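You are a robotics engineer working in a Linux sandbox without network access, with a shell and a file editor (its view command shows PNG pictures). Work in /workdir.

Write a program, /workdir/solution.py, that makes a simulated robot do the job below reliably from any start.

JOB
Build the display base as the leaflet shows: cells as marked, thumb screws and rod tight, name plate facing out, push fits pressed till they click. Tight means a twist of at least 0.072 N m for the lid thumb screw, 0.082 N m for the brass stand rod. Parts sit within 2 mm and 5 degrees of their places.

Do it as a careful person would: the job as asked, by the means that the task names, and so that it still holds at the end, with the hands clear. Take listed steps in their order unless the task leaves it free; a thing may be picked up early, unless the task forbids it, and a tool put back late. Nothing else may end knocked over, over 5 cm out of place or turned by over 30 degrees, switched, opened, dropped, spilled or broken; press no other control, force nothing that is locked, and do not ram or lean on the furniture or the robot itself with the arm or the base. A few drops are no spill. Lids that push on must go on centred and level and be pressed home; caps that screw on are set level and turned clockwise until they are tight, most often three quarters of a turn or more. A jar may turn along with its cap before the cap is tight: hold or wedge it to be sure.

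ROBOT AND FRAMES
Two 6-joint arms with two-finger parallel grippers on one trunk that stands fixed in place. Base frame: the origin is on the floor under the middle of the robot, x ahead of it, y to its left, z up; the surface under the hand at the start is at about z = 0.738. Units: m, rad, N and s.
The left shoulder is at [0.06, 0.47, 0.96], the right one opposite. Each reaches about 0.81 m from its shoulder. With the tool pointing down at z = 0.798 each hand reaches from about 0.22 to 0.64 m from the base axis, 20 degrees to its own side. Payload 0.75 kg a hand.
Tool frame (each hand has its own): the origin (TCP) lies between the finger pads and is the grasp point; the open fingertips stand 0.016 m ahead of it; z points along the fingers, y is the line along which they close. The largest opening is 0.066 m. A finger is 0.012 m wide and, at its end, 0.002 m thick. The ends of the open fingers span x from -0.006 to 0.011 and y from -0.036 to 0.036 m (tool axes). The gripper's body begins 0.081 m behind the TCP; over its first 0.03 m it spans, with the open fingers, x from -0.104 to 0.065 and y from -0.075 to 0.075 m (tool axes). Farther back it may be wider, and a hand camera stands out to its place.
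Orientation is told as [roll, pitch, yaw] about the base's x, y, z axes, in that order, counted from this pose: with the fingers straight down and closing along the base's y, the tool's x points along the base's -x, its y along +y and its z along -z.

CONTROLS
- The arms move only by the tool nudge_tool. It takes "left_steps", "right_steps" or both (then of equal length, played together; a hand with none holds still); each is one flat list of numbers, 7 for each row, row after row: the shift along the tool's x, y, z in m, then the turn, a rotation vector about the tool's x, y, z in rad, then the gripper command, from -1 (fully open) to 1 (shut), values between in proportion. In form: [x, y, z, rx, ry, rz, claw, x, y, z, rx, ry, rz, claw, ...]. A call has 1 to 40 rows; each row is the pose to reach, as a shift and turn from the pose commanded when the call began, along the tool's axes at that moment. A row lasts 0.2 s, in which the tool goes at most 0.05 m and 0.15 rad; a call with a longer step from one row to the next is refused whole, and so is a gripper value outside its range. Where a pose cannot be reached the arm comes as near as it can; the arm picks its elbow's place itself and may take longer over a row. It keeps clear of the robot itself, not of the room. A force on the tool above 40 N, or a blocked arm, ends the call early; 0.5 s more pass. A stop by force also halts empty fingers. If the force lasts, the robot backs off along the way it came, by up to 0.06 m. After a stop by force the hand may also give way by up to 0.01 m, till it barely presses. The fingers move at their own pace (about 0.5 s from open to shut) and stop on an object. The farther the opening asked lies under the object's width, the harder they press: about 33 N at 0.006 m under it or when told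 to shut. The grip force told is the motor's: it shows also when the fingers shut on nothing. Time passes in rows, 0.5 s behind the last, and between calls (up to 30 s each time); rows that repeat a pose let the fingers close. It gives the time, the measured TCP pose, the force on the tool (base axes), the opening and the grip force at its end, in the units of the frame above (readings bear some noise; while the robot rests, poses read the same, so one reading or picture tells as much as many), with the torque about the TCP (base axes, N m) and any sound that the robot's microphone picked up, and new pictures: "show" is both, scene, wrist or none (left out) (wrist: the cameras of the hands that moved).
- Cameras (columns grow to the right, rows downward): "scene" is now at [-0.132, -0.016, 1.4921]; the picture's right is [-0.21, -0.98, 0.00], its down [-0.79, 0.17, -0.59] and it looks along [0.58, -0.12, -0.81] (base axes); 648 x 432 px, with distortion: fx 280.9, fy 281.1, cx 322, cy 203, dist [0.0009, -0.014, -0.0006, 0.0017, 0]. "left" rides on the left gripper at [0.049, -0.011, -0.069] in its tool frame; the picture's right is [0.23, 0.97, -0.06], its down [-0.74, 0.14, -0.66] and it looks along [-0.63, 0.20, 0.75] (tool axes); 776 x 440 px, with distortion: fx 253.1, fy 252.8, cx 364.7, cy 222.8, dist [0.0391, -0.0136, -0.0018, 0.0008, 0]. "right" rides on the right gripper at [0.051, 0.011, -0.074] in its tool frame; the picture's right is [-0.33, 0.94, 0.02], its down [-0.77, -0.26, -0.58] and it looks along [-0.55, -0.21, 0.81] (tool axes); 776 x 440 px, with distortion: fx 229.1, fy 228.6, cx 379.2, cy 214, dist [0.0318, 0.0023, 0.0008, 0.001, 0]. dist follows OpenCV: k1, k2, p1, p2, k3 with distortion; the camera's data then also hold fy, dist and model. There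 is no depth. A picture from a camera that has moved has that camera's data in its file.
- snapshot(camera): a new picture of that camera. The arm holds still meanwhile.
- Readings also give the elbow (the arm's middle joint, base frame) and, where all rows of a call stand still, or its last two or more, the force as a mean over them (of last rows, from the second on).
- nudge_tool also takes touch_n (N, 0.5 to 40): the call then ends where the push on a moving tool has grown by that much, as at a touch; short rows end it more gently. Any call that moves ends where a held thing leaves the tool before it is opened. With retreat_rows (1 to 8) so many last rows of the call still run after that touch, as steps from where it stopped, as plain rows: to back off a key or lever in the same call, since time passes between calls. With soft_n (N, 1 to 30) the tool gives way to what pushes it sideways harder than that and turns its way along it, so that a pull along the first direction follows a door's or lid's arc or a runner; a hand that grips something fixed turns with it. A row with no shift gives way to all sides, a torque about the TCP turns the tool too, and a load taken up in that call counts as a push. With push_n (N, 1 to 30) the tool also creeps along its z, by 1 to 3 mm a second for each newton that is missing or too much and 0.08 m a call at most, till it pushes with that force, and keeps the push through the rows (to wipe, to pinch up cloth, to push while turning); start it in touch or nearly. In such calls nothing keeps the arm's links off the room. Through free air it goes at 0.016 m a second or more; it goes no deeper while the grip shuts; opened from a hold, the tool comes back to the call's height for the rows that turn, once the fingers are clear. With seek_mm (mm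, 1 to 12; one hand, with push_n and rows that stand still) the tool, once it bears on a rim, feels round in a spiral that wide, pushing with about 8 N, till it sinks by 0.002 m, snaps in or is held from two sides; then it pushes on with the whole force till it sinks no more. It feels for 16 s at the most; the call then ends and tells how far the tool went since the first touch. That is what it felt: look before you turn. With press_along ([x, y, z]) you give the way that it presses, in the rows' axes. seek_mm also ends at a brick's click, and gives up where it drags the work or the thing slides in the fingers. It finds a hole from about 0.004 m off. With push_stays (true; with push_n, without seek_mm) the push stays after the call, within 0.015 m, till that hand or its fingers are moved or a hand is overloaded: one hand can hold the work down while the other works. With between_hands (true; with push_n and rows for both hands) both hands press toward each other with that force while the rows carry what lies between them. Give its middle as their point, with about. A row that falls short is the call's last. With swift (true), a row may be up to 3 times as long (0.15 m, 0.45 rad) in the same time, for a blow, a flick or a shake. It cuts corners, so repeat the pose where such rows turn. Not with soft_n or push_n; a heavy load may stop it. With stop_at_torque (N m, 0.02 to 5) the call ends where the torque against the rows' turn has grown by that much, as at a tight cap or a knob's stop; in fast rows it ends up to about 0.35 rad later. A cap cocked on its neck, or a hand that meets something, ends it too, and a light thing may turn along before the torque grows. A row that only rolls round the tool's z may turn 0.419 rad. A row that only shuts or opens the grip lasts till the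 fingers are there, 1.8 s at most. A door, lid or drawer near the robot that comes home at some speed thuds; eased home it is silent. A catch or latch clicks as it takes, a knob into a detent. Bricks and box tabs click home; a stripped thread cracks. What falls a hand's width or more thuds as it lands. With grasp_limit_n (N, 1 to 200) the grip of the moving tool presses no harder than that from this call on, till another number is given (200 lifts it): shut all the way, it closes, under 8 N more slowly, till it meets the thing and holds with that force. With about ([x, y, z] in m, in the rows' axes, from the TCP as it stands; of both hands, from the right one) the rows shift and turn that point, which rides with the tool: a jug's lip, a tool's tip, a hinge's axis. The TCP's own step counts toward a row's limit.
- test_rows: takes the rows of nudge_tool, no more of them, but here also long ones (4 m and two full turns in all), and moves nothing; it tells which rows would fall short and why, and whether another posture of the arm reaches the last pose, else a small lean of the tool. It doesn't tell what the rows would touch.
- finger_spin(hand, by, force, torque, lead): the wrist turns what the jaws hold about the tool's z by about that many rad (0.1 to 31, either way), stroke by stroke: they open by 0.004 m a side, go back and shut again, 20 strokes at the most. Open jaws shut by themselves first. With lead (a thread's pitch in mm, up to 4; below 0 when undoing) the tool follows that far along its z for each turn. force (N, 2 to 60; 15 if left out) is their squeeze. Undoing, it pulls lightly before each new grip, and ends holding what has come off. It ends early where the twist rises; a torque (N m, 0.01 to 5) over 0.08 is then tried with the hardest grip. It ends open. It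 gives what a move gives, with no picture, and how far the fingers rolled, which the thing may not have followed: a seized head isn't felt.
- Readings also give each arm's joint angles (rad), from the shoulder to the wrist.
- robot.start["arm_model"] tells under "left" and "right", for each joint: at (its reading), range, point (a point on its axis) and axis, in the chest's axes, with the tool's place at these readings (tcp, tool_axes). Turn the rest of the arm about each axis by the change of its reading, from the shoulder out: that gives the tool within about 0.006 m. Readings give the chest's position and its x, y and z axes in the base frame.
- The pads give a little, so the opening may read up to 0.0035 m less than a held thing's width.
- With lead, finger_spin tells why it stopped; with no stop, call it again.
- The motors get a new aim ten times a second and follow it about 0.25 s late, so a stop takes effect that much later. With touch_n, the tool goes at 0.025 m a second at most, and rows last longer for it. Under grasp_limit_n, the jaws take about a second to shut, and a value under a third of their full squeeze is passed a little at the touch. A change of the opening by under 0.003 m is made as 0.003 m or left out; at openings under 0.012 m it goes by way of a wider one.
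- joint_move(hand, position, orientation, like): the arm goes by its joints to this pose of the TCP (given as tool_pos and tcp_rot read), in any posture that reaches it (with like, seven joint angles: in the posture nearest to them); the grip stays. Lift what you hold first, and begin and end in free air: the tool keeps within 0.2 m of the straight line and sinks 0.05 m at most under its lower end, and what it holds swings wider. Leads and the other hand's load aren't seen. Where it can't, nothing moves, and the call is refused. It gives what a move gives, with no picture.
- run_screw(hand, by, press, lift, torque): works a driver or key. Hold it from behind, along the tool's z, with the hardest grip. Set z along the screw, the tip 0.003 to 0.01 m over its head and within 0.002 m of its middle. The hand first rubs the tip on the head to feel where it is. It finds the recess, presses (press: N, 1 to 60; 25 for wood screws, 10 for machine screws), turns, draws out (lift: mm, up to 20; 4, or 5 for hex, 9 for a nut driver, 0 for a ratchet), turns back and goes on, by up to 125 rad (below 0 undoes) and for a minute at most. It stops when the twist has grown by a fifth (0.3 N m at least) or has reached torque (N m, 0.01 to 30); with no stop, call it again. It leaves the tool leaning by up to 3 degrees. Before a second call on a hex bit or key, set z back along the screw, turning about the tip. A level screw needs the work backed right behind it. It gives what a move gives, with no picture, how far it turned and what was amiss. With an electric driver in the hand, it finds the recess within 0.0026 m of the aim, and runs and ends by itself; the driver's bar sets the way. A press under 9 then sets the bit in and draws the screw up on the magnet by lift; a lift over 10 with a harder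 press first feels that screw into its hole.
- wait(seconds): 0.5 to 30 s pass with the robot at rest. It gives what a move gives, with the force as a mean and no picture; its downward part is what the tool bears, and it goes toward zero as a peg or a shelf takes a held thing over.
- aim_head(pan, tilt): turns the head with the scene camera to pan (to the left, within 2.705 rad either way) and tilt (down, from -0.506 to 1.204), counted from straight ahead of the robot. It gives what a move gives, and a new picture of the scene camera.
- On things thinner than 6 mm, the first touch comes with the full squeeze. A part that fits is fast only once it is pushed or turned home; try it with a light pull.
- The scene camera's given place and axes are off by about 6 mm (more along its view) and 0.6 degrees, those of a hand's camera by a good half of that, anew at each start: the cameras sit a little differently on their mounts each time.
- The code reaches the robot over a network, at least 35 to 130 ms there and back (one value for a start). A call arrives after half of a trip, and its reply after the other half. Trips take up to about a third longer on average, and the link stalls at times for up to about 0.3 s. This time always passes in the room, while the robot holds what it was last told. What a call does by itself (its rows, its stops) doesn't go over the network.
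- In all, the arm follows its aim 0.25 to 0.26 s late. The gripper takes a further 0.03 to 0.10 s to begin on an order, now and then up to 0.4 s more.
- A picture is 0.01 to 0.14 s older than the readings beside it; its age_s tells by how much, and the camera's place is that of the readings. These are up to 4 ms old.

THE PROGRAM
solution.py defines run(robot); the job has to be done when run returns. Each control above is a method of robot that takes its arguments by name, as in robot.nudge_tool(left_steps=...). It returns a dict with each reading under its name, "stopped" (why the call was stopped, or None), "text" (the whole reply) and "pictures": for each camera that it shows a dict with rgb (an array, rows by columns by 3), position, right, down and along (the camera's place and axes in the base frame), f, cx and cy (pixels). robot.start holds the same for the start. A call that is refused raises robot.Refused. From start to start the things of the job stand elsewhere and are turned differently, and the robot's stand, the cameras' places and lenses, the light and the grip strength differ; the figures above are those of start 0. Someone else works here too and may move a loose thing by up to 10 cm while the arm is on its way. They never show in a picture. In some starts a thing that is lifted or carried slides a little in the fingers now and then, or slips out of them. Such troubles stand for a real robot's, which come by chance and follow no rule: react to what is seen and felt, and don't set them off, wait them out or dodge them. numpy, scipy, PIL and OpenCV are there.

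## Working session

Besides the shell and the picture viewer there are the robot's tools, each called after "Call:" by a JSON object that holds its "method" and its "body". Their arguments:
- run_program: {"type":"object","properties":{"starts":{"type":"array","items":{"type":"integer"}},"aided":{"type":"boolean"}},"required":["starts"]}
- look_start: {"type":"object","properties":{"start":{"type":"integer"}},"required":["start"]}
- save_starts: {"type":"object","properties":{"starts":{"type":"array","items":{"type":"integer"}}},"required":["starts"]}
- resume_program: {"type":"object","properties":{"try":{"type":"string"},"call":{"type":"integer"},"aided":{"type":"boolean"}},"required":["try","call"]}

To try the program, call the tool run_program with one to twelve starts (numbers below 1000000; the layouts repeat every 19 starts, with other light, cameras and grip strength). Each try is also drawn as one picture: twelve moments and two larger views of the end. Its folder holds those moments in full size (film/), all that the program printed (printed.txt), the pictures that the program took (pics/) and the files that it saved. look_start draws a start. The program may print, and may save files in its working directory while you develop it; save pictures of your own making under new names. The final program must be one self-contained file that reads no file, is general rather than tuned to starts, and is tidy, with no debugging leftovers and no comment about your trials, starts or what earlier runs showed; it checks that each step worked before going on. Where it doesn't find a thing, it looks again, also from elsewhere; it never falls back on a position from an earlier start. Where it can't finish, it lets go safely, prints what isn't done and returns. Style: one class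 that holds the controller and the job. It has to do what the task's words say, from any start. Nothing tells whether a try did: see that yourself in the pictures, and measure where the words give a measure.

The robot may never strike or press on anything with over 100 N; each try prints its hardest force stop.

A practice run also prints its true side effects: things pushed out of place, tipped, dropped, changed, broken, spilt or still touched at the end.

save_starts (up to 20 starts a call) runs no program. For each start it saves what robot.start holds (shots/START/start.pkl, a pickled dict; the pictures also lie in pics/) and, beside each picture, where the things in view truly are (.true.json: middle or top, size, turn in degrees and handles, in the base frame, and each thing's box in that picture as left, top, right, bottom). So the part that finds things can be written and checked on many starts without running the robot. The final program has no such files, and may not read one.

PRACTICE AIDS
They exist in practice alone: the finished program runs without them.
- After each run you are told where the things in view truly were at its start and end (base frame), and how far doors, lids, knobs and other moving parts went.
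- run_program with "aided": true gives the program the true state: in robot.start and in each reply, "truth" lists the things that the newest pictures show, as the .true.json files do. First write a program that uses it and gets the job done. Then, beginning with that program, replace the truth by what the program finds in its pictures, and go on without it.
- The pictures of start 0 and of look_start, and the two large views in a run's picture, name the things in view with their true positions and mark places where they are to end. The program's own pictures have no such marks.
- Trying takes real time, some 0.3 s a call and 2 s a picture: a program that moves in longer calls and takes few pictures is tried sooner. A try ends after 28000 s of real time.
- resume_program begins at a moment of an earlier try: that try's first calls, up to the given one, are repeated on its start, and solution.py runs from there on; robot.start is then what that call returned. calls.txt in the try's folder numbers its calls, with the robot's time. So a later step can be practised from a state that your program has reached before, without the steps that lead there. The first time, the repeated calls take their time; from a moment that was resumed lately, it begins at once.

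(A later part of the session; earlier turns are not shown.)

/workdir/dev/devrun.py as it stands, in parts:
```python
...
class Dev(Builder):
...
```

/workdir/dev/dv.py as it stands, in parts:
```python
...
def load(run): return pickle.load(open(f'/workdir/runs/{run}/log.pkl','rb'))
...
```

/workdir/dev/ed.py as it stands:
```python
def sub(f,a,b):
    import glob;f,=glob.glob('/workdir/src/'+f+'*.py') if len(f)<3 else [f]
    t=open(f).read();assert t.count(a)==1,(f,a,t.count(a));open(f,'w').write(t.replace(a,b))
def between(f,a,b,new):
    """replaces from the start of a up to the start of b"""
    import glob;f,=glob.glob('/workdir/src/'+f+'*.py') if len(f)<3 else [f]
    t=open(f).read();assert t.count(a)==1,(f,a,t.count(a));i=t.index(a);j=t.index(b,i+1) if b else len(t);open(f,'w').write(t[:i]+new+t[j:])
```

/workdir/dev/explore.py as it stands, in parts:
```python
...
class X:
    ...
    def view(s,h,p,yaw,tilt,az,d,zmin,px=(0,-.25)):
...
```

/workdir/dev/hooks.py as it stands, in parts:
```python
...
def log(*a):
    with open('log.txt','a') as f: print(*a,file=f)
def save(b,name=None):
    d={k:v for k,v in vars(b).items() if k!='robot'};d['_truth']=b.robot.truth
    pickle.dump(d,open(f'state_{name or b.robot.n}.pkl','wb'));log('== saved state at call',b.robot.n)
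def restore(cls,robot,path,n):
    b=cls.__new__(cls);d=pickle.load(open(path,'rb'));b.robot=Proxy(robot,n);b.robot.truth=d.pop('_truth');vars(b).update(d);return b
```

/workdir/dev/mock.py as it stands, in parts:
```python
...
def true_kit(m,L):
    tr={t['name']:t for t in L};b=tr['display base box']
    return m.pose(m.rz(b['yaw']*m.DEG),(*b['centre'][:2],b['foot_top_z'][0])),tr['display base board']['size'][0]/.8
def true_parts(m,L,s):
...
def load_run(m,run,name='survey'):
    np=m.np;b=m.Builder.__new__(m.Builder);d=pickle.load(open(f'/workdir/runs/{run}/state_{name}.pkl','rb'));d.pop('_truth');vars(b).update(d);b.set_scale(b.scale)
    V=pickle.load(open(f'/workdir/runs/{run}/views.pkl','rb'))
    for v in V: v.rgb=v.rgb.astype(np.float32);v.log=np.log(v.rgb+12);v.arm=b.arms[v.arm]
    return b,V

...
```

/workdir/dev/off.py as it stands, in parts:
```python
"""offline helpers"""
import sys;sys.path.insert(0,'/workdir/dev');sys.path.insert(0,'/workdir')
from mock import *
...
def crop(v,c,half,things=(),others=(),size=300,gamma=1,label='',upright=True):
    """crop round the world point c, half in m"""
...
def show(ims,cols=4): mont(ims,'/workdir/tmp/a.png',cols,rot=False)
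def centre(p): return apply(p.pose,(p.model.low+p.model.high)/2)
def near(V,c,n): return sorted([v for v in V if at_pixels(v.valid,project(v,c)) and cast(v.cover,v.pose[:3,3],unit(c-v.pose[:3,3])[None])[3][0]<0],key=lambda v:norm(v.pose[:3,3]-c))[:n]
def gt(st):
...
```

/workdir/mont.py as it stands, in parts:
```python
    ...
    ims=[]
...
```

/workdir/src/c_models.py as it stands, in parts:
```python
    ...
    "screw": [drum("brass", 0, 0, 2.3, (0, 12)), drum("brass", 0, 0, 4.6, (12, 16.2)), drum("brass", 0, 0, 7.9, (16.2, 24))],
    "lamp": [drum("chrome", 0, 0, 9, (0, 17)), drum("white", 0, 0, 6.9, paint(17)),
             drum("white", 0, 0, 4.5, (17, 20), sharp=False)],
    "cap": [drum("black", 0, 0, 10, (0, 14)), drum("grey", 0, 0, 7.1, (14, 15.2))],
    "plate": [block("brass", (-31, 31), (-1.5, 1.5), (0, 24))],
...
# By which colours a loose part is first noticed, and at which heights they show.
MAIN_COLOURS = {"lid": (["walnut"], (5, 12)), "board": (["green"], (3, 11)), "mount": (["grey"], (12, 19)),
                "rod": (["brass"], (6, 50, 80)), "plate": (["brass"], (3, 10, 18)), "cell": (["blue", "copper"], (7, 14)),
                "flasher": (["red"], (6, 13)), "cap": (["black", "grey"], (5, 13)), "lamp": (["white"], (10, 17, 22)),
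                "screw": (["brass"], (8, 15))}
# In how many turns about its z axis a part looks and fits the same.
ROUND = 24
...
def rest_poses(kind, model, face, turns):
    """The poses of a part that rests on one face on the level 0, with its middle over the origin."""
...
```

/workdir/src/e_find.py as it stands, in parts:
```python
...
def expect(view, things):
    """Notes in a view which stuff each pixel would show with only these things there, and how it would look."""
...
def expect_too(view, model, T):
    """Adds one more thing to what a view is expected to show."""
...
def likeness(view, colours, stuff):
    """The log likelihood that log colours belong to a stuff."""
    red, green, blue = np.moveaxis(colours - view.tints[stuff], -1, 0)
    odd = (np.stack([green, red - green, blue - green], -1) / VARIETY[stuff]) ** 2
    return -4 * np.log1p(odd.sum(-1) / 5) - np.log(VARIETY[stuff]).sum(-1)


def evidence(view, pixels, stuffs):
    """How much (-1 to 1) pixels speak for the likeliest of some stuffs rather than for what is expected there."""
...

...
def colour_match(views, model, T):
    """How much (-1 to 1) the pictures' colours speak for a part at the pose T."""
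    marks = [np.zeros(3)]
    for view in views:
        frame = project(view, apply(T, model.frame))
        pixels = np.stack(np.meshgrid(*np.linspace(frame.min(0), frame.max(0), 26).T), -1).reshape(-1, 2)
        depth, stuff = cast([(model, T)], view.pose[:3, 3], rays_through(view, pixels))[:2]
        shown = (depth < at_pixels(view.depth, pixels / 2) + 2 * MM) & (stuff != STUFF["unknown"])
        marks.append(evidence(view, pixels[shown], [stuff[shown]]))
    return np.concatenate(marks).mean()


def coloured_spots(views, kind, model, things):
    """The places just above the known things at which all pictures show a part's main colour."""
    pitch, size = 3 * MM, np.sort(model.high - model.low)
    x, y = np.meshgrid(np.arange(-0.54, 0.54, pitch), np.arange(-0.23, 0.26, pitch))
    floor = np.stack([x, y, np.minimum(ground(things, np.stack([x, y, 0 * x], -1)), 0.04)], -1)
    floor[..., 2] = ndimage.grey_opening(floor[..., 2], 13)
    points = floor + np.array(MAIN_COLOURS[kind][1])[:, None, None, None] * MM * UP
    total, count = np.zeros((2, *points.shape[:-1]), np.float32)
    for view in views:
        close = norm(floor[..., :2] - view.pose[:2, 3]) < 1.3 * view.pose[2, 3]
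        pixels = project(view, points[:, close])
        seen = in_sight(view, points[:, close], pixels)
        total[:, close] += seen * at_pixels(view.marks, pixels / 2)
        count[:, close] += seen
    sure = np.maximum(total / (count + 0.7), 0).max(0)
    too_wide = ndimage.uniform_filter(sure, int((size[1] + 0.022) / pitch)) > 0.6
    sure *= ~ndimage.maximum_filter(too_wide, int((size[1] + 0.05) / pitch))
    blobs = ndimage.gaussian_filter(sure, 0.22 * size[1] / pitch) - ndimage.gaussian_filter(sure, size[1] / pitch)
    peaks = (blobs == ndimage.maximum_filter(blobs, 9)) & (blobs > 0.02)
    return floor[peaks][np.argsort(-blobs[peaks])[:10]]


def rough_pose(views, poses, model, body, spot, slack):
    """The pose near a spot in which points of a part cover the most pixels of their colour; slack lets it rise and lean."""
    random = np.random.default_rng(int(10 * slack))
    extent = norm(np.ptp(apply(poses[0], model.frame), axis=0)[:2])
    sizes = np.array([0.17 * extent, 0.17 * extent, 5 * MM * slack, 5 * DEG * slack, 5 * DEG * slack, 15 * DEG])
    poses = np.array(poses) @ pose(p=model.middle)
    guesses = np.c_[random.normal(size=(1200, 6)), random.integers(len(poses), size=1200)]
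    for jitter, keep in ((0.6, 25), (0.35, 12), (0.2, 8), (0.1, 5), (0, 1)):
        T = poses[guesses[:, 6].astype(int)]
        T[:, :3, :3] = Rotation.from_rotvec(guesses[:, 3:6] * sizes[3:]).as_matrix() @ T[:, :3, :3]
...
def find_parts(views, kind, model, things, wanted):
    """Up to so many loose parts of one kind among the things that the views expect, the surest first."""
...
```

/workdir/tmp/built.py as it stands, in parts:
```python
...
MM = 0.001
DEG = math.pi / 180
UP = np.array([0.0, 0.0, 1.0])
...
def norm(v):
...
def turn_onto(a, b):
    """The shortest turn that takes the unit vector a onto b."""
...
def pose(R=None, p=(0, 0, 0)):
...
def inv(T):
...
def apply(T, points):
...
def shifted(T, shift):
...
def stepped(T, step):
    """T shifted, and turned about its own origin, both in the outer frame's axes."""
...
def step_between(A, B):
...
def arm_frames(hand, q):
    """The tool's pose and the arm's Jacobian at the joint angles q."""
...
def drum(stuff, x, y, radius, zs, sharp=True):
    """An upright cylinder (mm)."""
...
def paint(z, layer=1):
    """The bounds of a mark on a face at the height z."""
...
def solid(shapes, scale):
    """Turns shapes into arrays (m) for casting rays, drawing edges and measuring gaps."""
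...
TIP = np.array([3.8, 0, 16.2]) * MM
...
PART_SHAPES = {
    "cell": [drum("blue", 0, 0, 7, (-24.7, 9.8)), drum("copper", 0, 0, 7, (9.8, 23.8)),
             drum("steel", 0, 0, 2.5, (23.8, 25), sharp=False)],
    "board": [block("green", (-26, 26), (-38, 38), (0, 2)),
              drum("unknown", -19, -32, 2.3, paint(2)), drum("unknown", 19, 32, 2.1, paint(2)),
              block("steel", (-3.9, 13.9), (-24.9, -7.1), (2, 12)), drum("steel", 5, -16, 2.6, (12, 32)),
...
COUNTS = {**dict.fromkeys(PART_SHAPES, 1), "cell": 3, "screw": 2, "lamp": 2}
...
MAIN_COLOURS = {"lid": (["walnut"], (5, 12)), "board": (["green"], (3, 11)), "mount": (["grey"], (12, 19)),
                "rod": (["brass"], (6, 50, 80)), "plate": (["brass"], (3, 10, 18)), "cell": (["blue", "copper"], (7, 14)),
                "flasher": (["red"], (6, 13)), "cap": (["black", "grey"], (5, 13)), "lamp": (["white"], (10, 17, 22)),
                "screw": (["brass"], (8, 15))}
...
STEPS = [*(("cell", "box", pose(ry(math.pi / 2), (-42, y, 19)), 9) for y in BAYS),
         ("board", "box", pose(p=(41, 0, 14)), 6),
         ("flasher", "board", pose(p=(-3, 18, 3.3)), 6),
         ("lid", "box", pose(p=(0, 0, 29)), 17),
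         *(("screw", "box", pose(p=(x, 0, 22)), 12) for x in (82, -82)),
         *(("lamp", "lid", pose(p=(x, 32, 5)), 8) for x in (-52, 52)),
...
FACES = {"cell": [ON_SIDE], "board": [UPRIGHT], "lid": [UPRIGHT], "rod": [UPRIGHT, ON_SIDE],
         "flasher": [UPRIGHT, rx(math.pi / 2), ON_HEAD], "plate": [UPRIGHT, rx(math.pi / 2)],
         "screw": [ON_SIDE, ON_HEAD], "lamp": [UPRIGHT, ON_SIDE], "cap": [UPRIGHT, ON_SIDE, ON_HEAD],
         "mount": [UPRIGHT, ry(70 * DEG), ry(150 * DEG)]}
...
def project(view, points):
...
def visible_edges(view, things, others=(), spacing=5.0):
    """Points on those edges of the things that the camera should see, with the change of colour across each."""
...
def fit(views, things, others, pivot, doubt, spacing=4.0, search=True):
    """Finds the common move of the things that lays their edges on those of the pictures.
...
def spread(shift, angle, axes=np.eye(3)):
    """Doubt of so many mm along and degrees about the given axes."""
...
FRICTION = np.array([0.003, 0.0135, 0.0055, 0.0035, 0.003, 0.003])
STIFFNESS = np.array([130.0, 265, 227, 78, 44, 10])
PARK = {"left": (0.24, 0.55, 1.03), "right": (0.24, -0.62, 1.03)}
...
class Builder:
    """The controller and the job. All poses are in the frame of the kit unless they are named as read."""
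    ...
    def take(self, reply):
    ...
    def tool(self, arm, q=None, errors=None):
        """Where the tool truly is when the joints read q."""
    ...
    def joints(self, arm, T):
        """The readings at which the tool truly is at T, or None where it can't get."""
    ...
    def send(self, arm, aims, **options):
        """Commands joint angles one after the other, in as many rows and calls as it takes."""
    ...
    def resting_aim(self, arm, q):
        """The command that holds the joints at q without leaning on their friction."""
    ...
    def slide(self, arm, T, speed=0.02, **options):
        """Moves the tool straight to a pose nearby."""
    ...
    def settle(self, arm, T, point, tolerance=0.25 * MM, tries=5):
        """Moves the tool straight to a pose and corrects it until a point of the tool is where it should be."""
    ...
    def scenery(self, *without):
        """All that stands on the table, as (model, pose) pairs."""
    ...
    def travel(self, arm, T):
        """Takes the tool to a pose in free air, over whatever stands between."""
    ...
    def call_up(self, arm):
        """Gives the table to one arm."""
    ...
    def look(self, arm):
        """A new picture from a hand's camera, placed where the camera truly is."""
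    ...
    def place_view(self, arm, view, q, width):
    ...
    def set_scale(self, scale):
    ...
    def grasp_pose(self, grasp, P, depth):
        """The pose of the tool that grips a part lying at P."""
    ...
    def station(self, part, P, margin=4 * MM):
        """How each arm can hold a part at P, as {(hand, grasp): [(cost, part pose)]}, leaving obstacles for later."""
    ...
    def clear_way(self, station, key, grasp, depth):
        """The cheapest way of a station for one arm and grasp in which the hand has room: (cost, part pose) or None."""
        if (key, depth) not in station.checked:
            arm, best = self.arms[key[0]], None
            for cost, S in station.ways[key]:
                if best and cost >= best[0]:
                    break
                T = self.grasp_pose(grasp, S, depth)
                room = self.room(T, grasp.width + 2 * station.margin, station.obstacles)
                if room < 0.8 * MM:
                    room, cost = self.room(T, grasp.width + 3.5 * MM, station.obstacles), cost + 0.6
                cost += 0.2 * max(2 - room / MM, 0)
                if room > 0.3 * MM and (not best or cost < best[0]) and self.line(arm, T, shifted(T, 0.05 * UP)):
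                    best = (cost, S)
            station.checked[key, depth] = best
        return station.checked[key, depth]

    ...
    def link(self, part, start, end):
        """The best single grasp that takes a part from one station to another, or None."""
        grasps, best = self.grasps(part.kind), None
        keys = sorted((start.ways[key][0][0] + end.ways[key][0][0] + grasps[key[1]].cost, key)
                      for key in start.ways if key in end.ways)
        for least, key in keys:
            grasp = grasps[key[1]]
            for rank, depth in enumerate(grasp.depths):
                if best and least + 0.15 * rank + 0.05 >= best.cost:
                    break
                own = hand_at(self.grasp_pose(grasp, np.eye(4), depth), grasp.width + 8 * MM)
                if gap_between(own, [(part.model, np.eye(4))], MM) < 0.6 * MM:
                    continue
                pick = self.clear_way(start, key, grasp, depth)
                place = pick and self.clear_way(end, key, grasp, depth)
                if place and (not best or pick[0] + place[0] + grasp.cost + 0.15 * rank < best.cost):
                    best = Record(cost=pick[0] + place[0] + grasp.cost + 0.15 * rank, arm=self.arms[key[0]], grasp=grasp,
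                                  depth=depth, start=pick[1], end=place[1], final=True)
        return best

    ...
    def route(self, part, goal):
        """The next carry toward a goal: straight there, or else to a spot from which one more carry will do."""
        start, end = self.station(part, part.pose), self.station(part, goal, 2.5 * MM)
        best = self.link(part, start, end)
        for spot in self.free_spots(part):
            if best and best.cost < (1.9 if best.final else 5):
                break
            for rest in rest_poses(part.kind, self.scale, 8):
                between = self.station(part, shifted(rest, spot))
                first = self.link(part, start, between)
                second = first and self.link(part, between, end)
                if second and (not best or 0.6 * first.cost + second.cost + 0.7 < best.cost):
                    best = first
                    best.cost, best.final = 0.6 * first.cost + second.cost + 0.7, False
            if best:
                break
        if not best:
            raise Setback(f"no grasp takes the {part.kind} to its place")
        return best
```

```bash
cd /workdir && export OMP_NUM_THREADS=1 OPENBLAS_NUM_THREADS=1 && PYTHONPATH=dev python - <<'E'
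from ed import *
sub('e','int((size[1] + 0.022) / pitch)) > 0.6','int((2 * size[1] + 0.02) / pitch)) > 0.45')
sub('e','int((size[1] + 0.05) / pitch))','int((2 * size[1] + 0.05) / pitch))')
sub('e','np.arange(-0.54, 0.54, pitch)','np.arange(-0.53, 0.53, pitch)')
sub('e','np.maximum(total / (count + 0.7), 0).max(0)','np.maximum(total / (count + 0.4), 0).max(0)')
E
cat > tmp/t6.py <<'E'
import sys;sys.path.insert(0,'/workdir/dev')
from off import *
ims=[]
for st,k in ((17,12),(7,10),(7,11)):
    b,V,P=gt(st);p=P[k];c=centre(p);b.parts=[P[0]];th=b.scenery()+b.furniture
    for v in V: expect(v,th);v.marks=evidence(v,v.grid,[STUFF[MAIN_COLOURS[p.kind][0][0]]])*(v.depth>0)
    print(st,c*1e3,[(s*1e3).round().tolist() for s in coloured_spots(V,p.kind,p.model,th)])
    for v in (near(V,c,7)*2)[:7]:
        h=.08 if k==12 else .02
        a=crop(v,c,h,[(p.model,p.pose)],b.scenery(),200);w=Record(**vars(v));w.rgb=np.repeat(cv2.resize(v.marks.astype(np.float32),(776,440))[...,None]*127+127,3,2)
        ims.append(np.concatenate([a,crop(w if k==12 else v,c,h,size=200)]))
show(ims,7)
E
python tmp/t6.py
```

```text
17 [-336.05   48.45   67.17] [[184.0, -80.0, -0.0], [178.0, -143.0, -0.0], [-338.0, -158.0, -0.0], [259.0, -116.0, -0.0], [490.0, 52.0, -9.0], [217.0, -116.0, -0.0], [-194.0, -26.0, -0.0], [-260.0, 4.0, -0.0], [463.0, 22.0, -9.0], [-92.0, 34.0, 8.0]]
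7 [  76.41 -100.36    9.81] [[304.0, -38.0, -0.0], [76.0, -101.0, -0.0], [-119.0, 88.0, -0.0], [-119.0, 106.0, -0.0], [-407.0, 103.0, -9.0], [-368.0, -68.0, -0.0], [-320.0, -149.0, -0.0], [-296.0, -149.0, -0.0], [-68.0, 1.0, 12.0], [-68.0, 28.0, 12.0]]
7 [305.87 -36.18   9.6 ] [[304.0, -38.0, -0.0], [76.0, -101.0, -0.0], [-119.0, 88.0, -0.0], [-119.0, 106.0, -0.0], [-407.0, 103.0, -9.0], [-368.0, -68.0, -0.0], [-320.0, -149.0, -0.0], [-296.0, -149.0, -0.0], [-68.0, 1.0, 12.0], [-68.0, 28.0, 12.0]]
```

View /workdir/tmp/a.png

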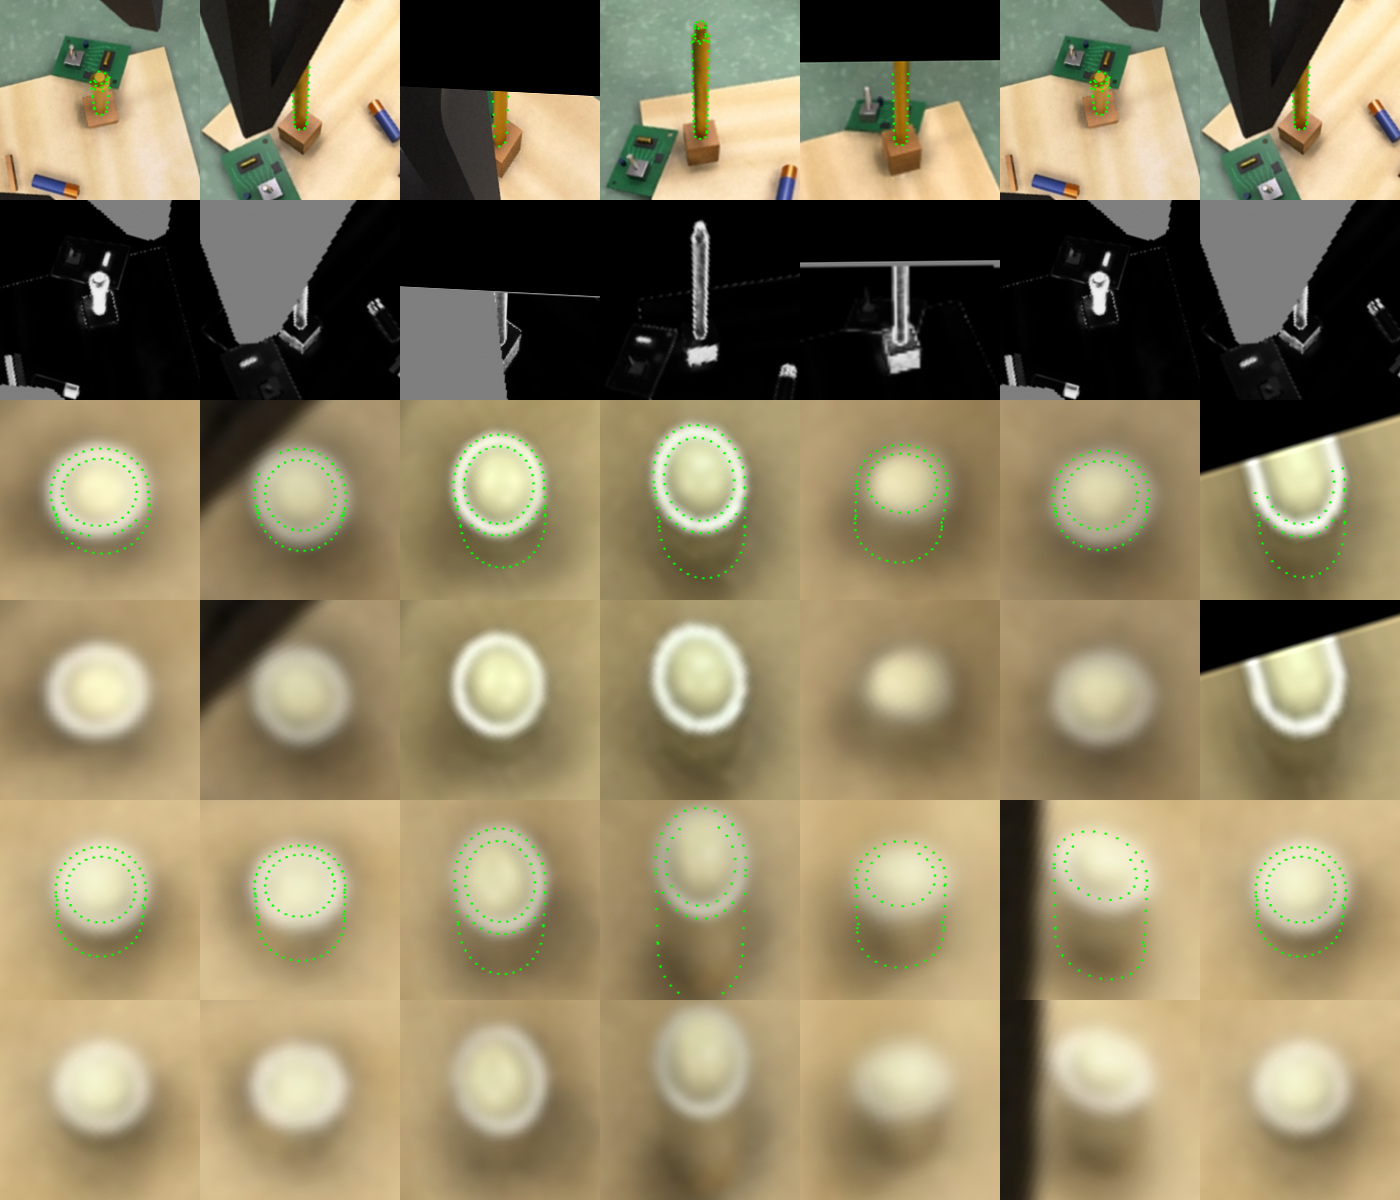

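```bash
cd /workdir && export OMP_NUM_THREADS=1 OPENBLAS_NUM_THREADS=1 && PYTHONPATH=dev python - <<'E'
from ed import *
sub('e','''    red, green, blue = np.moveaxis(colours - view.tints[stuff], -1, 0)
''','''    red, green, blue = np.moveaxis(np.maximum(colours, colours[..., 1:2] - 1.1) - view.tints[stuff], -1, 0)
''')
between('c','    "lamp": [drum("chrome"','    "cap": [drum','''    "lamp": [drum("chrome", 0, 0, 9, (0, 17), sharp=False), drum("steel", 0, 0, 9, paint(17)),
             drum("white", 0, 0, 6.6, (17, 18), sharp=False), drum("white", 0, 0, 4.5, (18, 20), sharp=False)],
''')
E
(python tmp/t7.py 0 1 2 3 4 5 6 7 8 9 > tmp/o1 & python tmp/t7.py 10 11 12 13 14 15 16 17 18 > tmp/o2; wait); cat tmp/o1 tmp/o2 | sed 's/ boa.*rod/ rod/; s/cel.*lam/lam/'
```

```text
 0  lid  1.22  rod  1.10 || 0.16  lam  1.27 1.06  scr  1.10 1.06  pla  1.06 || 0.28
 1  lid  1.23  rod  1.07  lam  1.17 1.09 d1 a10 [0.83 0 0.81 0.56 -0.4]  scr  1.17 1.14  pla  1.09
 2  lid  1.20  rod  1.15  lam  1.27 1.15  scr  1.07 0.99 || 0.53  pla  1.14 || 0.49
 3  lid  1.21  rod  1.12  lam  1.15 1.09  scr  1.08 1.03  pla  0.72 d3 a176 [0.45 0 0.64 0.21 -1.6] || 0.35
 4  lid  1.21  rod  1.17  lam  1.25 1.25  scr  1.14 1.12  pla  0.97 d10 a180 [0.46 0 0.86 0.38 -2.4] || 0.57
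 5  lid  1.21  rod  1.17  lam  1.15 1.10 d1 a6 [0.95 0 0.82 0.66 -0.6]  scr  1.07 1.04  pla  0.97 || 0.45
 6  lid  1.22  rod  1.11  lam  1.18 1.05 d1 a9 [0.72 0 0.80 0.58 -1.6]  scr  1.09 0.99 || 0.52  pla  0.91 d3 a180 [0.58 0 0.82 0.19 -1.3] || 0.44
 7  lid  1.17  rod  1.14  lam  1.25 1.16  scr  1.03 1.03  pla  1.01
 8  lid  1.23  rod  1.12  lam  1.25 1.22  scr  1.03 1.03  pla  1.08
 9  lid  1.18  rod  1.16  lam  1.27 1.24  scr  1.02 0.99 || 0.62  pla  1.00 || 0.69
 10  lid  1.21  rod  1.11  lam  1.24 1.21  scr  1.11 0.97 || 0.64  pla  0.71 d3 a180 [0.57 0 0.62 0.18 -1.0] || 0.37
 11  lid  1.21  rod  1.17  lam  1.23 1.04 d2 a9 [0.88 0 0.76 0.56 0.4]  scr  1.13 1.10  pla  1.04 || 0.55
 12  lid  1.19  rod  1.16 || 0.32  lam  1.27 1.10 d2 a12 [0.92 0 0.84 0.55 -1.5]  scr  1.13 1.05  pla  1.02
 13  lid  1.23  rod  1.12 || 0.18  lam  1.22 1.08  scr  1.12 1.10 || 0.47  pla  0.90 || 0.62
 14  lid  1.22  rod  1.15  lam  1.18 1.12  scr  1.11 1.10  pla  1.11
 15  lid  1.19  rod  1.16  lam  1.23 1.01  scr  1.15 1.06  pla  0.93 || 0.42
 16  lid  1.21  rod  1.04 d2 a1 [0.43 0 0.82 0.44 0.0]  lam  1.19 1.13  scr  1.11 0.94 || 0.56  pla  0.95 || 0.22
 17  lid  1.23  rod  1.17  lam  1.27 1.24  scr  1.13 1.09  pla  1.12
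 18  lid  1.19  rod  1.03  lam  1.19 1.16  scr  1.01 0.96 || 0.49  pla  0.70 d0 a179 [0.17 0 0.72 -0.00 -1.5] || 0.26
```

```bash
cd /workdir && export OMP_NUM_THREADS=1 OPENBLAS_NUM_THREADS=1 && PYTHONPATH=dev python - <<'E'
from ed import *
sub('n','''        for view in views:
            self.place_view(view.arm, view, view.q, view.width)
        return views
''','''        for view in views:
            self.place_view(view.arm, view, view.q, view.width)
        return views

    def search(self, views):
        """Adds the missing parts that the views show to those that are known."""
        for view in views:
            expect(view, self.scenery() + self.furniture)
        for kind in MAIN_COLOURS:
            wanted = COUNTS[kind] - sum(part.kind == kind for part in self.parts)
            model = solid(PART_SHAPES[kind], self.scale)
            for find in find_parts(views, kind, model, self.scenery() + self.furniture, wanted)[:wanted] if wanted else []:
                if find.score > 0.65:
                    self.parts.append(Record(kind=kind, model=model, pose=find.pose, step=None))
                    for view in views:
                        expect_too(view, model, find.pose)

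    def observe(self, arm):
        """A new picture, by whose view of the kit the arm's place is corrected for the work at hand."""
        view = self.look(arm)
        fixed = [self.mat, self.box, *(part for part in self.parts if part.step is not None)]
        held = [(arm.load.model, view.tool @ arm.load.in_hand)] if arm.load else []
        result = fit([view], [(thing.model, thing.pose) for thing in fixed], self.scenery(*fixed) + held,
                     apply(view.tool, TIP), spread(1.0, 0.25))
        if result.share > 0.5:
            arm.errors[:6] = step_between(np.eye(4), inv(result.move) @ stepped(np.eye(4), arm.errors[:6]))
            self.place_view(arm, view, view.q, view.width)
        view.result = result
        return view

    def refit(self, views, thing, doubt, others=()):
        """Where pictures show a thing near its known pose, and the share of its edges that they show there."""
        middle = apply(thing.pose, thing.model.middle)
        best = None
        for rough in (0.3, 1):
            result = fit(views, [(thing.model, thing.pose)], [*self.scenery(thing), *others], middle, rough * doubt, 3)
            if not best or result.share > best.share + 0.03:
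                best = result
        T = best.move @ thing.pose
        result = fit(views, [(thing.model, T)], [*self.scenery(thing), *others], apply(T, thing.model.middle), 0.3 * doubt, 3, False)
        return result.move @ T, result.share
''')
between('c','MAIN_COLOURS = ','# In how many turns','''MAIN_COLOURS = {"lid": (["walnut"], (5, 12)), "board": (["green"], (3, 11)), "mount": (["grey"], (12, 19)),
                "rod": (["brass"], (6, 50, 80)), "cell": (["blue", "copper"], (7, 14)), "flasher": (["red"], (6, 13)),
                "cap": (["black", "grey"], (5, 13)), "lamp": (["white"], (10, 17, 22)), "screw": (["brass"], (8, 15)),
                "plate": (["brass"], (3, 10, 18))}
''')
sub('o','''            for rest in rest_poses(part.kind, self.scale, 8):''','''            for rest in rest_poses(part.kind, part.model, FACES[part.kind][part.kind == "rod"], 8):''')
open('src/p_handle.py','w').write('''    # ------------------------------------------------------------ picking up and putting down

    def grip(self, arm, width):
        arm.claw = float(np.clip(1 - 2 * width / OPENING, -1, 1))
        self.send(arm, [arm.aim] * 2)

    def pick(self, part, plan):
        arm, grasp = self.call_up(plan.arm), plan.grasp
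        part.pose = plan.start
        arm.claw = float(max(1 - 2 * (grasp.width + 0.025) / OPENING, -1))
        self.travel(arm, shifted(self.grasp_pose(grasp, part.pose, plan.depth), 0.045 * UP))
        views = [self.observe(arm)]
        part.pose, share = self.refit(views, part, spread((3, 3, 1.5), (3, 3, 8)))
        self.grip(arm, plan.opening)
        T = self.grasp_pose(grasp, part.pose, plan.depth)
        self.settle(arm, shifted(T, 0.015 * UP), TIP, 0.7 * MM, 3)
        self.settle(arm, T, TIP, 0.6 * MM, 3)
        views.append(self.look(arm))
        part.pose, share = self.refit(views[::-1], part, spread((2, 2, 1.5), (3, 3, 5)))
        self.grip(arm, 0)
        held = inv(self.tool(arm)) @ part.pose
        point = apply(held, grasp.point) * (1, 0, 1)
        part.in_hand = pose(turn_onto(held[:3, :3] @ grasp.R[:, 1], np.array([0, 1.0, 0])) @ held[:3, :3], point) @ pose(p=-grasp.point)
        arm.load = part
        self.check_hold(arm, self.look(arm))
        self.slide(arm, shifted(self.tool(arm), 0.045 * UP), learn=False)
        self.check_hold(arm, self.look(arm))

    def check_hold(self, arm, view):
        part = arm.load
        part.pose = view.tool @ part.in_hand
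        part.pose, share = self.refit([view], part, spread((3, 0.6, 2), (3, 6, 3), view.tool))
        part.in_hand = inv(view.tool) @ part.pose

    def press(self, arm, q, forces):
        """Leans down on what the hand touches, with one force after the other (N), holding the joints near q."""
        down = -arm_frames(arm.hand, q)[1][2] / STIFFNESS
        return self.send(arm, [self.resting_aim(arm, q) + down * force for force in forces])

    def goal(self, step):
        kind, support, place, _ = step
        support = next(thing for thing in (self.box, *self.parts) if thing.kind == support)
        return support, support.pose @ pose(place, place[:3, 3] * self.scale * MM)
''')
sub('m','STIFFNESS = ','OPENING = 0.066\nSTIFFNESS = ')
sub('o','''                room = self.room(T, grasp.width + 2 * station.margin, station.obstacles)
                if room < 0.8 * MM:
                    room, cost = self.room(T, grasp.width + 3.5 * MM, station.obstacles), cost + 0.6
''','''                opening = grasp.width + 2 * station.margin
                room = self.room(T, opening, station.obstacles)
                if room < 0.8 * MM:
                    opening = grasp.width + 3.5 * MM
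                    room, cost = self.room(T, opening, station.obstacles), cost + 0.6
''')
sub('o','best = (cost, S)','best = (cost, S, opening)')
sub('o','start=pick[1], end=place[1], final=True)','start=pick[1], end=place[1], opening=pick[2], release=place[2], final=True)')
E
cat >> dev/devrun.py <<'E'
sys.path.insert(0,'/workdir');from mont import mont
CROPS=[]
def crop(v,c,half,things=(),others=(),size=300,gamma=1,label=''):
    u=project(v,c);h=half*v.f[0]/apply(inv(v.pose),c)[2];k=size/(2*h);R=-np.eye(2)
    A=np.c_[k*R,size/2-k*R@u]
    im=cv2.warpAffine(v.rgb[...,::-1].astype(np.float32),A,(size,size),flags=cv2.INTER_CUBIC)
    im=(255*(im.clip(0,255)/255)**gamma).astype(np.uint8)
    for th,col in zip((things,others),((0,255,0),(255,255,0))):
      if th:
        for p in visible_edges(v,th,others if th is things else things,max(1.2,8/k)).pixel@A[:,:2].T+A[:,2]: cv2.circle(im,tuple(int(round(x*8)) for x in p),4,col,-1,cv2.LINE_AA,3)
    cv2.putText(im,label,(3,13),0,.45,(0,255,255),1)
    return im
def dump(im,name):
    os.makedirs('crops',exist_ok=True);cv2.imwrite(f'crops/{len(CROPS):03d}_{name}.png',im);CROPS.append(name)
def _refit(s,views,thing,doubt,others=()):
    t=time.time();T,share=Builder.refit(s,views,thing,doubt,others);M=pose(p=thing.model.middle);d=step_between(thing.pose@M,T@M)
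    if thing is views[0].arm.load: R=views[0].tool[:3,:3].T;d=np.r_[R@d[:3],R@d[3:]]
    log(f' [{s.robot.n}] refit',thing.kind,'held' if thing is views[0].arm.load else '','%.2f'%share,d*U,'at',(T@M)[:3,3]*1e3,'crop',len(CROPS),'%.1fs'%(time.time()-t))
    dump(crop(views[0],(T@M)[:3,3],max(.028,.6*norm(thing.model.high-thing.model.low)),[(thing.model,T)],[*s.scenery(thing),*others],340,.8,f'{len(CROPS)} [{s.robot.n}] {thing.kind} {share:.2f}'),thing.kind)
    return T,share
def _observe(s,arm):
    A=s.tool(arm)@pose(p=TIP);v=Builder.observe(s,arm);log(f' [{s.robot.n}] observe %.2f'%v.result.share,v.result.count,step_between(A,s.tool(arm)@pose(p=TIP))*U);return v
def _take(s,reply):
    r=Builder.take(s,reply);x=[l for l in reply.get('text','').splitlines() if l[:5] not in ('left_','right','chest','clock','head ') and 'pic' not in l.lower()]
    if x and hasattr(s,'kit'): log(f' [{s.robot.n}] TEXT',' | '.join(x)[:400])
    return r
Dev.refit,Dev.observe,Dev.take=_refit,_observe,_take
def views_of(b,run):
    V=pickle.load(open(f'/workdir/runs/{run}/views.pkl','rb'))
    for v in V: v.rgb=v.rgb.astype(np.float32);v.log=np.log(v.rgb+12);v.arm=b.arms[v.arm]
    return V
def fresh(b):
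    bp,mp=b.box.pose,b.mat.pose;b.set_scale(b.scale);b.box.pose,b.mat.pose=bp,mp
    for p in b.parts: p.model=solid(PART_SHAPES[p.kind],b.scale)
    return b
E
cat > solution.py <<'E'
import sys; sys.path.insert(0,'/workdir/dev')
from devrun import *
def place(b,step,forces=(5,10,15,20,25,30)):
    kind=step[0];sup,G=b.goal(step);t=time.time()
    plan,part=min(((b.route(p,G),p) for p in b.parts if p.kind==kind and p.step is None),key=lambda x:x[0].cost)
    log('=====',kind,plan.arm.hand,'cost %.2f'%plan.cost,plan.final,plan.grasp.point*1e3,plan.depth,'tilt',[round(math.acos(-b.grasp_pose(plan.grasp,S,0)[2,2])/DEG) for S in (plan.start,plan.end)],'%.0fs'%(time.time()-t))
    b.pick(part,plan);a=plan.arm;log('width',a.width*1e3,plan.grasp.width*1e3);var=inv(G)@plan.end;touch=step[3]*MM*b.scale
    T=lambda h:shifted(b.goal(step)[1]@var,h*UP)@inv(part.in_hand)
    def st(n): log('  >>',n,step_between(b.goal(step)[1]@var,b.tool(a)@part.in_hand)*U,'w %.1f'%(a.width*1e3),'F',a.force)
    b.travel(a,T(touch+.035));b.check_hold(a,b.observe(a))
    b.settle(a,T(touch+.004),part.in_hand[:3,3],.6*MM,3);v=b.observe(a);b.check_hold(a,v)
    if sup is not b.box: sup.pose,_=b.refit([v],sup,spread(1.5,1),[(part.model,part.pose)])
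    b.settle(a,T(touch+.002),part.in_hand[:3,3],.3*MM,6);st('above')
    b.slide(a,T(max(touch-.005,0)),.002,learn=False);st('probe')
    if touch>.01: b.slide(a,T(0),.002,learn=False);st('down')
    for F in forces:
        h=(b.tool(a)@part.in_hand)[2,3]-G[2,3];r=b.press(a,b.joints(a,T(h)),[F-2,F,F]);st(F)
        if r or 'click' in b.heard: break
    b.heard='';b.check_hold(a,b.look(a));st('pressed')
    b.press(a,a.q,[F/2,0]);b.grip(a,plan.release);part.pose=b.tool(a)@part.in_hand;a.load=None
    b.slide(a,shifted(b.tool(a),.035*UP),learn=False);b.grip(a,.05);part.pose,_=b.refit([b.observe(a)],part,spread(3,5));part.step=STEPS.index(step) if 0 else 1
    log('  final',step_between(b.goal(step)[1]@var,part.pose)*U,[(t['name'],t['centre'],t['foot_top_z'],t['yaw'],t['tilt']) for t in b.robot.reply['truth'] if kind in t['name'] or 'box' in t['name']]);save(b)
def run(robot):
    t=time.time();b=fresh(restore(Dev,robot,'/workdir/runs/007_start0/state_survey.pkl',37));b.search(views_of(b,'007_start0'));save(b)
    for step in STEPS[:2]: place(b,step)
    print('calls',b.robot.n,'time',time.time()-t,b.robot.wall)
E
tail -3 runs/007_start0/calls.txt | cut -c1-200
```

```text
35 90.1 s snapshot
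36 93.6 s nudge_tool
37 93.6 s snapshot
```

Call:
{"method": "resume_program", "body": {"try": "007_start0", "call": 37, "aided": true}}

```text
start 0: the program ran to its end; ended at 204 s after 71 calls; force stops 0; side effects: none; picture: runs/013_start0/film.png
truly, at the start (base frame, m): base lid middle [0.566, -0.283, 0.755], turned 95.0 degrees; name plate middle [0.368, -0.329, 0.758], turned 82.0 degrees; battery cell middle [0.412, 0.286, 0.753], turned 133.0 degrees; battery cell middle [0.491, 0.169, 0.753], turned -112.0 degrees; battery cell middle [0.453, 0.076, 0.754], turned -96.0 degrees; dimmer board middle [0.397, 0.209, 0.77], turned 6.0 degrees; flasher module middle [0.321, 0.22, 0.752], turned -106.0 degrees; lid thumb screw middle [0.426, -0.347, 0.754], turned 75.0 degrees; lid thumb screw middle [0.388, -0.277, 0.754], turned 176.0 degrees; dimmer cap middle [0.36, -0.229, 0.754], turned 39.0 degrees; uplight lamp middle [0.389, -0.205, 0.757], turned 86.0 degrees; uplight lamp middle [0.344, 0.143, 0.757], turned -126.0 degrees; brass stand rod middle [0.516, 0.249, 0.814], turned 124.0 degrees; hull mount middle [0.584, 0.249, 0.76], turned -144.0 degrees; display base box middle [0.488, -0.09, 0.763], turned -86.0 degrees; display base board middle [0.469, -0.091, 0.755], turned -86.0 degrees
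truly, at the end (base frame, m): base lid middle [0.565, -0.282, 0.755], turned 95.0 degrees; name plate middle [0.367, -0.328, 0.758], turned 82.0 degrees; battery cell middle [0.457, -0.05, 0.765], turned -85.0 degrees; battery cell middle [0.49, 0.17, 0.754], turned -112.0 degrees; battery cell middle [0.484, -0.048, 0.768], turned -85.0 degrees; dimmer board middle [0.396, 0.21, 0.77], turned 6.0 degrees; flasher module middle [0.32, 0.221, 0.752], turned -106.0 degrees; lid thumb screw middle [0.387, -0.279, 0.755], turned 176.0 degrees; dimmer cap middle [0.359, -0.228, 0.754], turned 40.0 degrees; uplight lamp middle [0.388, -0.204, 0.757], turned 86.0 degrees; uplight lamp middle [0.342, 0.144, 0.757], turned -125.0 degrees; brass stand rod middle [0.514, 0.25, 0.814], turned 124.0 degrees; hull mount middle [0.583, 0.25, 0.76], turned -144.0 degrees; display base box middle [0.487, -0.089, 0.763], turned -86.0 degrees; display base board middle [0.468, -0.09, 0.755], turned -86.0 degrees; display base leaflet middle [0.773, 0.057, 0.871], turned -90.0 degrees
calls 108 time 241.6216025352478 219.28847217559814
```

```bash
cd /workdir && grep -v '^$' runs/013_start0/log.txt | awk '!/TEXT/ || !seen[substr($0,index($0,"TEXT"),25)]++' | cut -c1-230 | head -130; python mont.py runs/013_start0/crops/*.png -c 4 -n; tail -2 runs/013_start0/calls.txt
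```

```text
== saved state at call 37
===== cell left cost 0.75 True [  0.     0.   -10.75] 0.003 tilt [22, 23] 2s
 [38] TEXT left joints allow a turn about the tool's z of: [2.793, -3.316]
 [38] follow l 26 to [-365.74  -39.13   64.11] miss [-0.59  1.48  1.46  0.43  0.09 -0.11] F [ 1.3 -1.2  1.6]
 [39] observe 0.81 81 [-0.23 -0.84 -1.74 -0.08  0.06 -0.2 ]
 [39] refit cell  0.84 [-0.04  0.01 -0.73  0.44 -0.55 -0.31] at [-380.17  -52.95    6.12] crop 0 0.0s
 [41] follow l 6 to [-364.39  -41.45   32.64] miss [ 0.83 -0.68  0.48 -0.13  0.07  0.31] F [0.7 0.3 2.2]
 [42] follow l 2 to [-365.53  -40.64   32.84] miss [-0.31  0.13  0.69  0.05 -0.02 -0.61] F [ 1.5 -1.4 -2.3]
 [43] follow l 5 to [-363.92  -40.35   17.32] miss [ 1.3   0.42  0.16 -0.17  0.03 -0.07] F [-4.9  4.1  1.8]
 [44] follow l 1 to [-365.15  -39.92   16.75] miss [ 0.07  0.85 -0.41 -0.03  0.2  -0.21] F [ 7.  -3.8 -3.3]
 [45] follow l 2 to [-364.93  -41.32   16.89] miss [ 0.29 -0.55 -0.27 -0.26 -0.18  0.21] F [ 6.2 -4.4 -3.3]
 [46] refit cell  0.76 [-0.01  0.37 -0.78  0.93 -1.15  0.15] at [-380.18  -52.57    5.34] crop 1 0.1s
 [48] refit cell held 0.83 [-0.05  0.11 -0.03 -0.43 -0.49  0.97] at [-379.59  -53.21    5.36] crop 2 0.0s
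 [49] follow l 7 to [-363.91  -42.48   61.07] miss [ 0.96 -1.26 -0.41 -0.56 -0.1  -0.08] F [ 0.8 -0.7 -4.5]
 [50] refit cell held 0.93 [ 0.06 -0.04 -0.14 -0.05 -0.18  0.12] at [-378.61  -54.6    50.2 ] crop 3 0.0s
width 12.200000000000001 13.677461578439404
 [51] follow l 30 to [-59.33 -26.9   73.48] miss [ 1.1   0.8   1.18  0.19 -0.22 -0.  ] F [ 2.3 -2.6  1.7]
 [52] observe 0.91 390 [0.19 1.87 1.36 0.12 0.02 0.29]
 [52] refit cell held 0.90 [ 0.01  0.07  0.01  0.21  0.34 -0.48] at [-39.55 -24.69  64.95] crop 4 0.1s
 [53] follow l 6 to [-59.65 -27.23  43.81] miss [ 0.73  0.22  2.39  0.16 -0.5   0.36] F [ 0.9 -1.9  1.3]
 [54] follow l 2 to [-61.29 -27.35  41.11] miss [-0.91  0.1  -0.32  0.32  0.1  -0.14] F [-6.7  9.   1.8]
 [55] follow l 2 to [-61.35 -27.56  41.16] miss [-0.96 -0.11 -0.26 -0.01  0.11 -0.01] F [-8.   8.7  0.9]
 [56] observe 0.90 376 [-0.   -0.1  -0.2  -0.08  0.06  0.05]
 [56] refit cell held 0.93 [ 0.17 -0.04 -0.49 -0.08  0.53  0.17] at [-41.91 -27.52  31.35] crop 5 0.1s
 [57] follow l 2 to [-60.41 -27.53  38.94] miss [-0.16  0.02 -0.15  0.06  0.05 -0.02] F [-8.1  8.6  0.8]
  >> above [-0.17  0.02 10.62  0.06  0.05 -0.02] w 12.2 F [-8.1  8.6  0.8]
 [58] follow l 4 to [-60.   -27.45  33.47] miss [ 0.25  0.1   1.38 -0.04  0.06 -0.03] F [-6.7  8.4  4. ]
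  >> probe [ 0.24  0.08  5.14 -0.04  0.06 -0.03] w 12.2 F [-6.7  8.4  4. ]
  >> 5 [ 0.12  0.12  3.88 -0.04 -0.04  0.12] w 12.2 F [ 6.9 -6.8  4.7]
  >> 10 [ 0.06 -0.11  3.88 -0.25  0.07  0.  ] w 12.2 F [-2.6  2.3  6. ]
  >> 15 [-0.5  -0.63  0.48 -0.73  0.25  0.08] w 12.2 F [ 1.1 -0.4  9.4]
  >> 20 [-0.13 -0.49 -0.17 -0.63  0.09  0.27] w 12.2 F [  8.4 -10.8  16.8]
  >> 25 [-0.45 -0.59 -0.62 -0.63 -0.02  0.3 ] w 12.2 F [ 12.1 -13.9  22.5]
  >> 30 [-0.74 -0.8  -0.69 -0.73 -0.02  0.26] w 12.2 F [ 10.6 -13.1  25.1]
 [65] refit cell held 0.87 [ 0.44 -0.1  -0.25 -0.01 -2.56  0.04] at [-41.32 -28.04  18.28] crop 6 0.1s
  >> pressed [-0.44 -0.69 -0.28 -0.76  2.54  0.21] w 12.2 F [ 10.6 -13.1  25.1]
 [68] follow l 6 to [-61.32 -28.63  57.14] miss [-0.7  -0.19 -5.13 -0.18  0.34 -0.09] F [ 1.1 -1.4 -3. ]
 [70] observe 0.93 543 [-0.22  0.17  0.24 -0.01 -0.16  0.02]
 [70] refit cell  0.92 [-0.    0.45 -0.74 -0.02  0.65 -0.34] at [-40.9  -27.77  17.29] crop 7 0.0s
  final [-0.02 -0.42 -1.27 -0.81  2.96 -0.24] [('battery cell', [0.458, -0.051, 0.765], [0.757, 0.773], -85.0, 11), ('battery cell', [0.491, 0.169, 0.754], [0.745, 0.762], -112.0, 12), ('battery cell', [0.453, 0.076, 0.754], [0.74
== saved state at call 70
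===== cell left cost 1.13 True [  0.     0.   -10.75] 0.003 tilt [28, 30] 2s
 [71] follow l 10 to [-187.9   -21.46   60.83] miss [ 0.76  0.16 -1.69 -0.05  0.17 -0.06] F [ 7.2 -4.7 -1.6]
 [72] observe 0.85 187 [-0.13 -0.28 -1.26 -0.06 -0.07  0.1 ]
 [72] refit cell  0.96 [-0.43 -0.2  -0.87  0.15  0.87  0.49] at [-168.86  -25.24    6.58] crop 8 0.0s
 [74] follow l 6 to [-187.92  -22.73   31.09] miss [ 1.05 -0.7  -0.88 -0.2  -0.25 -0.15] F [0.3 0.3 2.2]
 [75] follow l 2 to [-189.01  -22.18   31.  ] miss [-0.05 -0.15 -0.97 -0.05  0.07  0.07] F [ 7.3 -5.3 -4.3]
 [76] follow l 4 to [-188.    -21.69   18.29] miss [ 0.97  0.33  1.31 -0.04 -0.09  0.  ] F [-5.7  3.8  2.4]
 [77] follow l 2 to [-188.46  -21.17   16.56] miss [ 0.51  0.85 -0.42  0.05 -0.14  0.31] F [ 1.  -0.6  2.2]
 [78] follow l 2 to [-189.08  -22.61   16.17] miss [-0.12 -0.59 -0.8  -0.13  0.05 -0.34] F [ 4.2 -4.1 -4.5]
 [79] refit cell  0.86 [ 0.51 -0.04 -1.02  0.07  0.42  0.03] at [-168.34  -25.28    5.56] crop 9 0.1s
 [81] refit cell held 0.97 [ 0.7  -0.14 -1.85  0.09 -0.67 -0.15] at [-168.56  -25.19    7.52] crop 10 0.0s
 [82] follow l 7 to [-189.1   -22.5    62.58] miss [-0.12 -0.51 -0.99 -0.07  0.03 -0.21] F [ 1.4 -0.6 -3.2]
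 [83] refit cell held 0.95 [ 0.13 -0.07 -0.44 -0.06 -0.11  0.11] at [-168.78  -25.71   51.96] crop 11 0.1s
width 11.9 13.677461578439404
 [84] follow l 10 to [-63.45  -1.47  72.43] miss [-1.36 -1.28  0.8  -0.17  0.09 -0.41] F [-6.2  7.1  2.1]
 [85] observe 0.96 421 [ 0.37  0.37  1.08  0.22  0.19 -0.18]
 [85] refit cell held 0.86 [-0.01  0.2   0.04  0.06 -0.2  -0.1 ] at [-41.88  -1.33  64.12] crop 12 0.1s
 [86] follow l 6 to [-63.61  -1.23  37.24] miss [-1.49 -1.28 -3.36 -0.3   0.43  0.01] F [-5.9  5.5  1.8]
 [87] follow l 2 to [-60.29   1.66  43.2 ] miss [ 1.84  1.61  2.61  0.25 -0.31  0.09] F [-0.4 -0.3 -3.6]
 [88] follow l 2 to [-62.16  -1.44  38.82] miss [-0.04 -1.49 -1.78 -0.32  0.02 -0.04] F [ 0.3  0.5 -3.6]
 [89] observe 0.92 474 [ 0.28 -0.06 -0.01 -0.12 -0.11 -0.05]
 [89] refit cell held 0.91 [-0.04 -0.21 -0.03 -0.12 -0.84  0.2 ] at [-40.7   -1.41  29.58] crop 13 0.1s
 [90] follow l 3 to [-61.24  -0.1   37.09] miss [ 0.97  0.15 -1.19 -0.01  0.14  0.04] F [  9.2 -10.5  -5.3]
 [91] follow l 2 to [-61.66   0.22  37.04] miss [ 0.55  0.47 -1.24  0.08  0.2   0.22] F [ 9.  -8.6 -4.4]
 [92] follow l 2 to [-61.55   0.52  37.98] miss [ 0.67  0.77 -0.3   0.08  0.08  0.16] F [ 9.1 -8.2 -5.4]
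 [93] follow l 1 to [-61.55   0.52  37.98] miss [ 0.67  0.77 -0.3   0.08  0.08  0.16] F [ 8.8 -8.9 -4. ]
 [94] follow l 1 to [-62.4    1.18  38.4 ] miss [-0.19  1.43  0.12  0.15  0.06 -0.03] F [ 7.  -6.8 -3.4]
 [95] follow l 2 to [-60.83  -0.46  37.79] miss [ 1.38 -0.21 -0.49  0.24 -0.05 -0.12] F [ 10.3 -10.4  -3.9]
  >> above [ 1.39 -0.22 10.32  0.24 -0.05 -0.12] w 11.9 F [ 10.3 -10.4  -3.9]
 [96] follow l 4 to [-62.21   0.24  33.45] miss [-0.    0.49  2.17  0.17 -0.22 -0.17] F [ 0.9 -0.4  3.6]
  >> probe [ 0.03  0.45  6.04  0.17 -0.21 -0.17] w 11.9 F [ 0.9 -0.4  3.6]
  >> 5 [-0.09  0.15  5.82 -0.11 -0.18  0.19] w 11.9 F [ 1.7 -3.2  1.2]
  >> 10 [-0.4  -0.39  5.51 -0.2  -0.12  0.08] w 11.9 F [0.  0.  4.8]
  >> 15 [-0.46 -0.55  3.71 -0.56  0.13  0.3 ] w 11.9 F [ 1.4 -1.5  9. ]
  >> 20 [-0.89 -1.02  1.88 -0.65  0.03  0.28] w 12.2 F [ 8.5 -9.8 12.4]
  >> 25 [-0.9  -1.06  1.94 -0.65 -0.08  0.29] w 12.2 F [ 4.4 -5.2 17.3]
  >> 30 [-1.18 -1.32  1.9  -0.8   0.03  0.3 ] w 12.2 F [ 1.2 -3.2 23.8]
 [103] refit cell held 0.88 [ 0.57 -0.04 -0.78 -0.02  3.36  0.02] at [-42.    -1.26  21.43] crop 14 0.1s
  >> pressed [-1.12 -1.26  2.86 -0.79 -3.33  0.3 ] w 12.2 F [ 1.2 -3.2 23.8]
 [106] follow l 6 to [-62.75  -0.82  63.74] miss [ 0.43  0.15 -0.43  0.02  0.02 -0.22] F [ 0.6  0.1 -3.6]
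 [108] observe 0.90 615 [0.72 0.44 0.21 0.11 0.06 0.11]
 [108] refit cell  0.93 [ 0.66  0.3  -0.82 -0.02  1.38  0.22] at [-41.1   -0.45  20.47] crop 15 0.0s
  final [-0.22 -0.45  1.9  -0.75 -2.19  0.35] [('battery cell', [0.457, -0.05, 0.765], [0.757, 0.773], -85.0, 11), ('battery cell', [0.49, 0.17, 0.754], [0.746, 0.761], -112.0, 7), ('battery cell', [0.484, -0.048, 0.768], [0.758, 
== saved state at call 108
107 204.2 s nudge_tool
108 204.3 s snapshot
```

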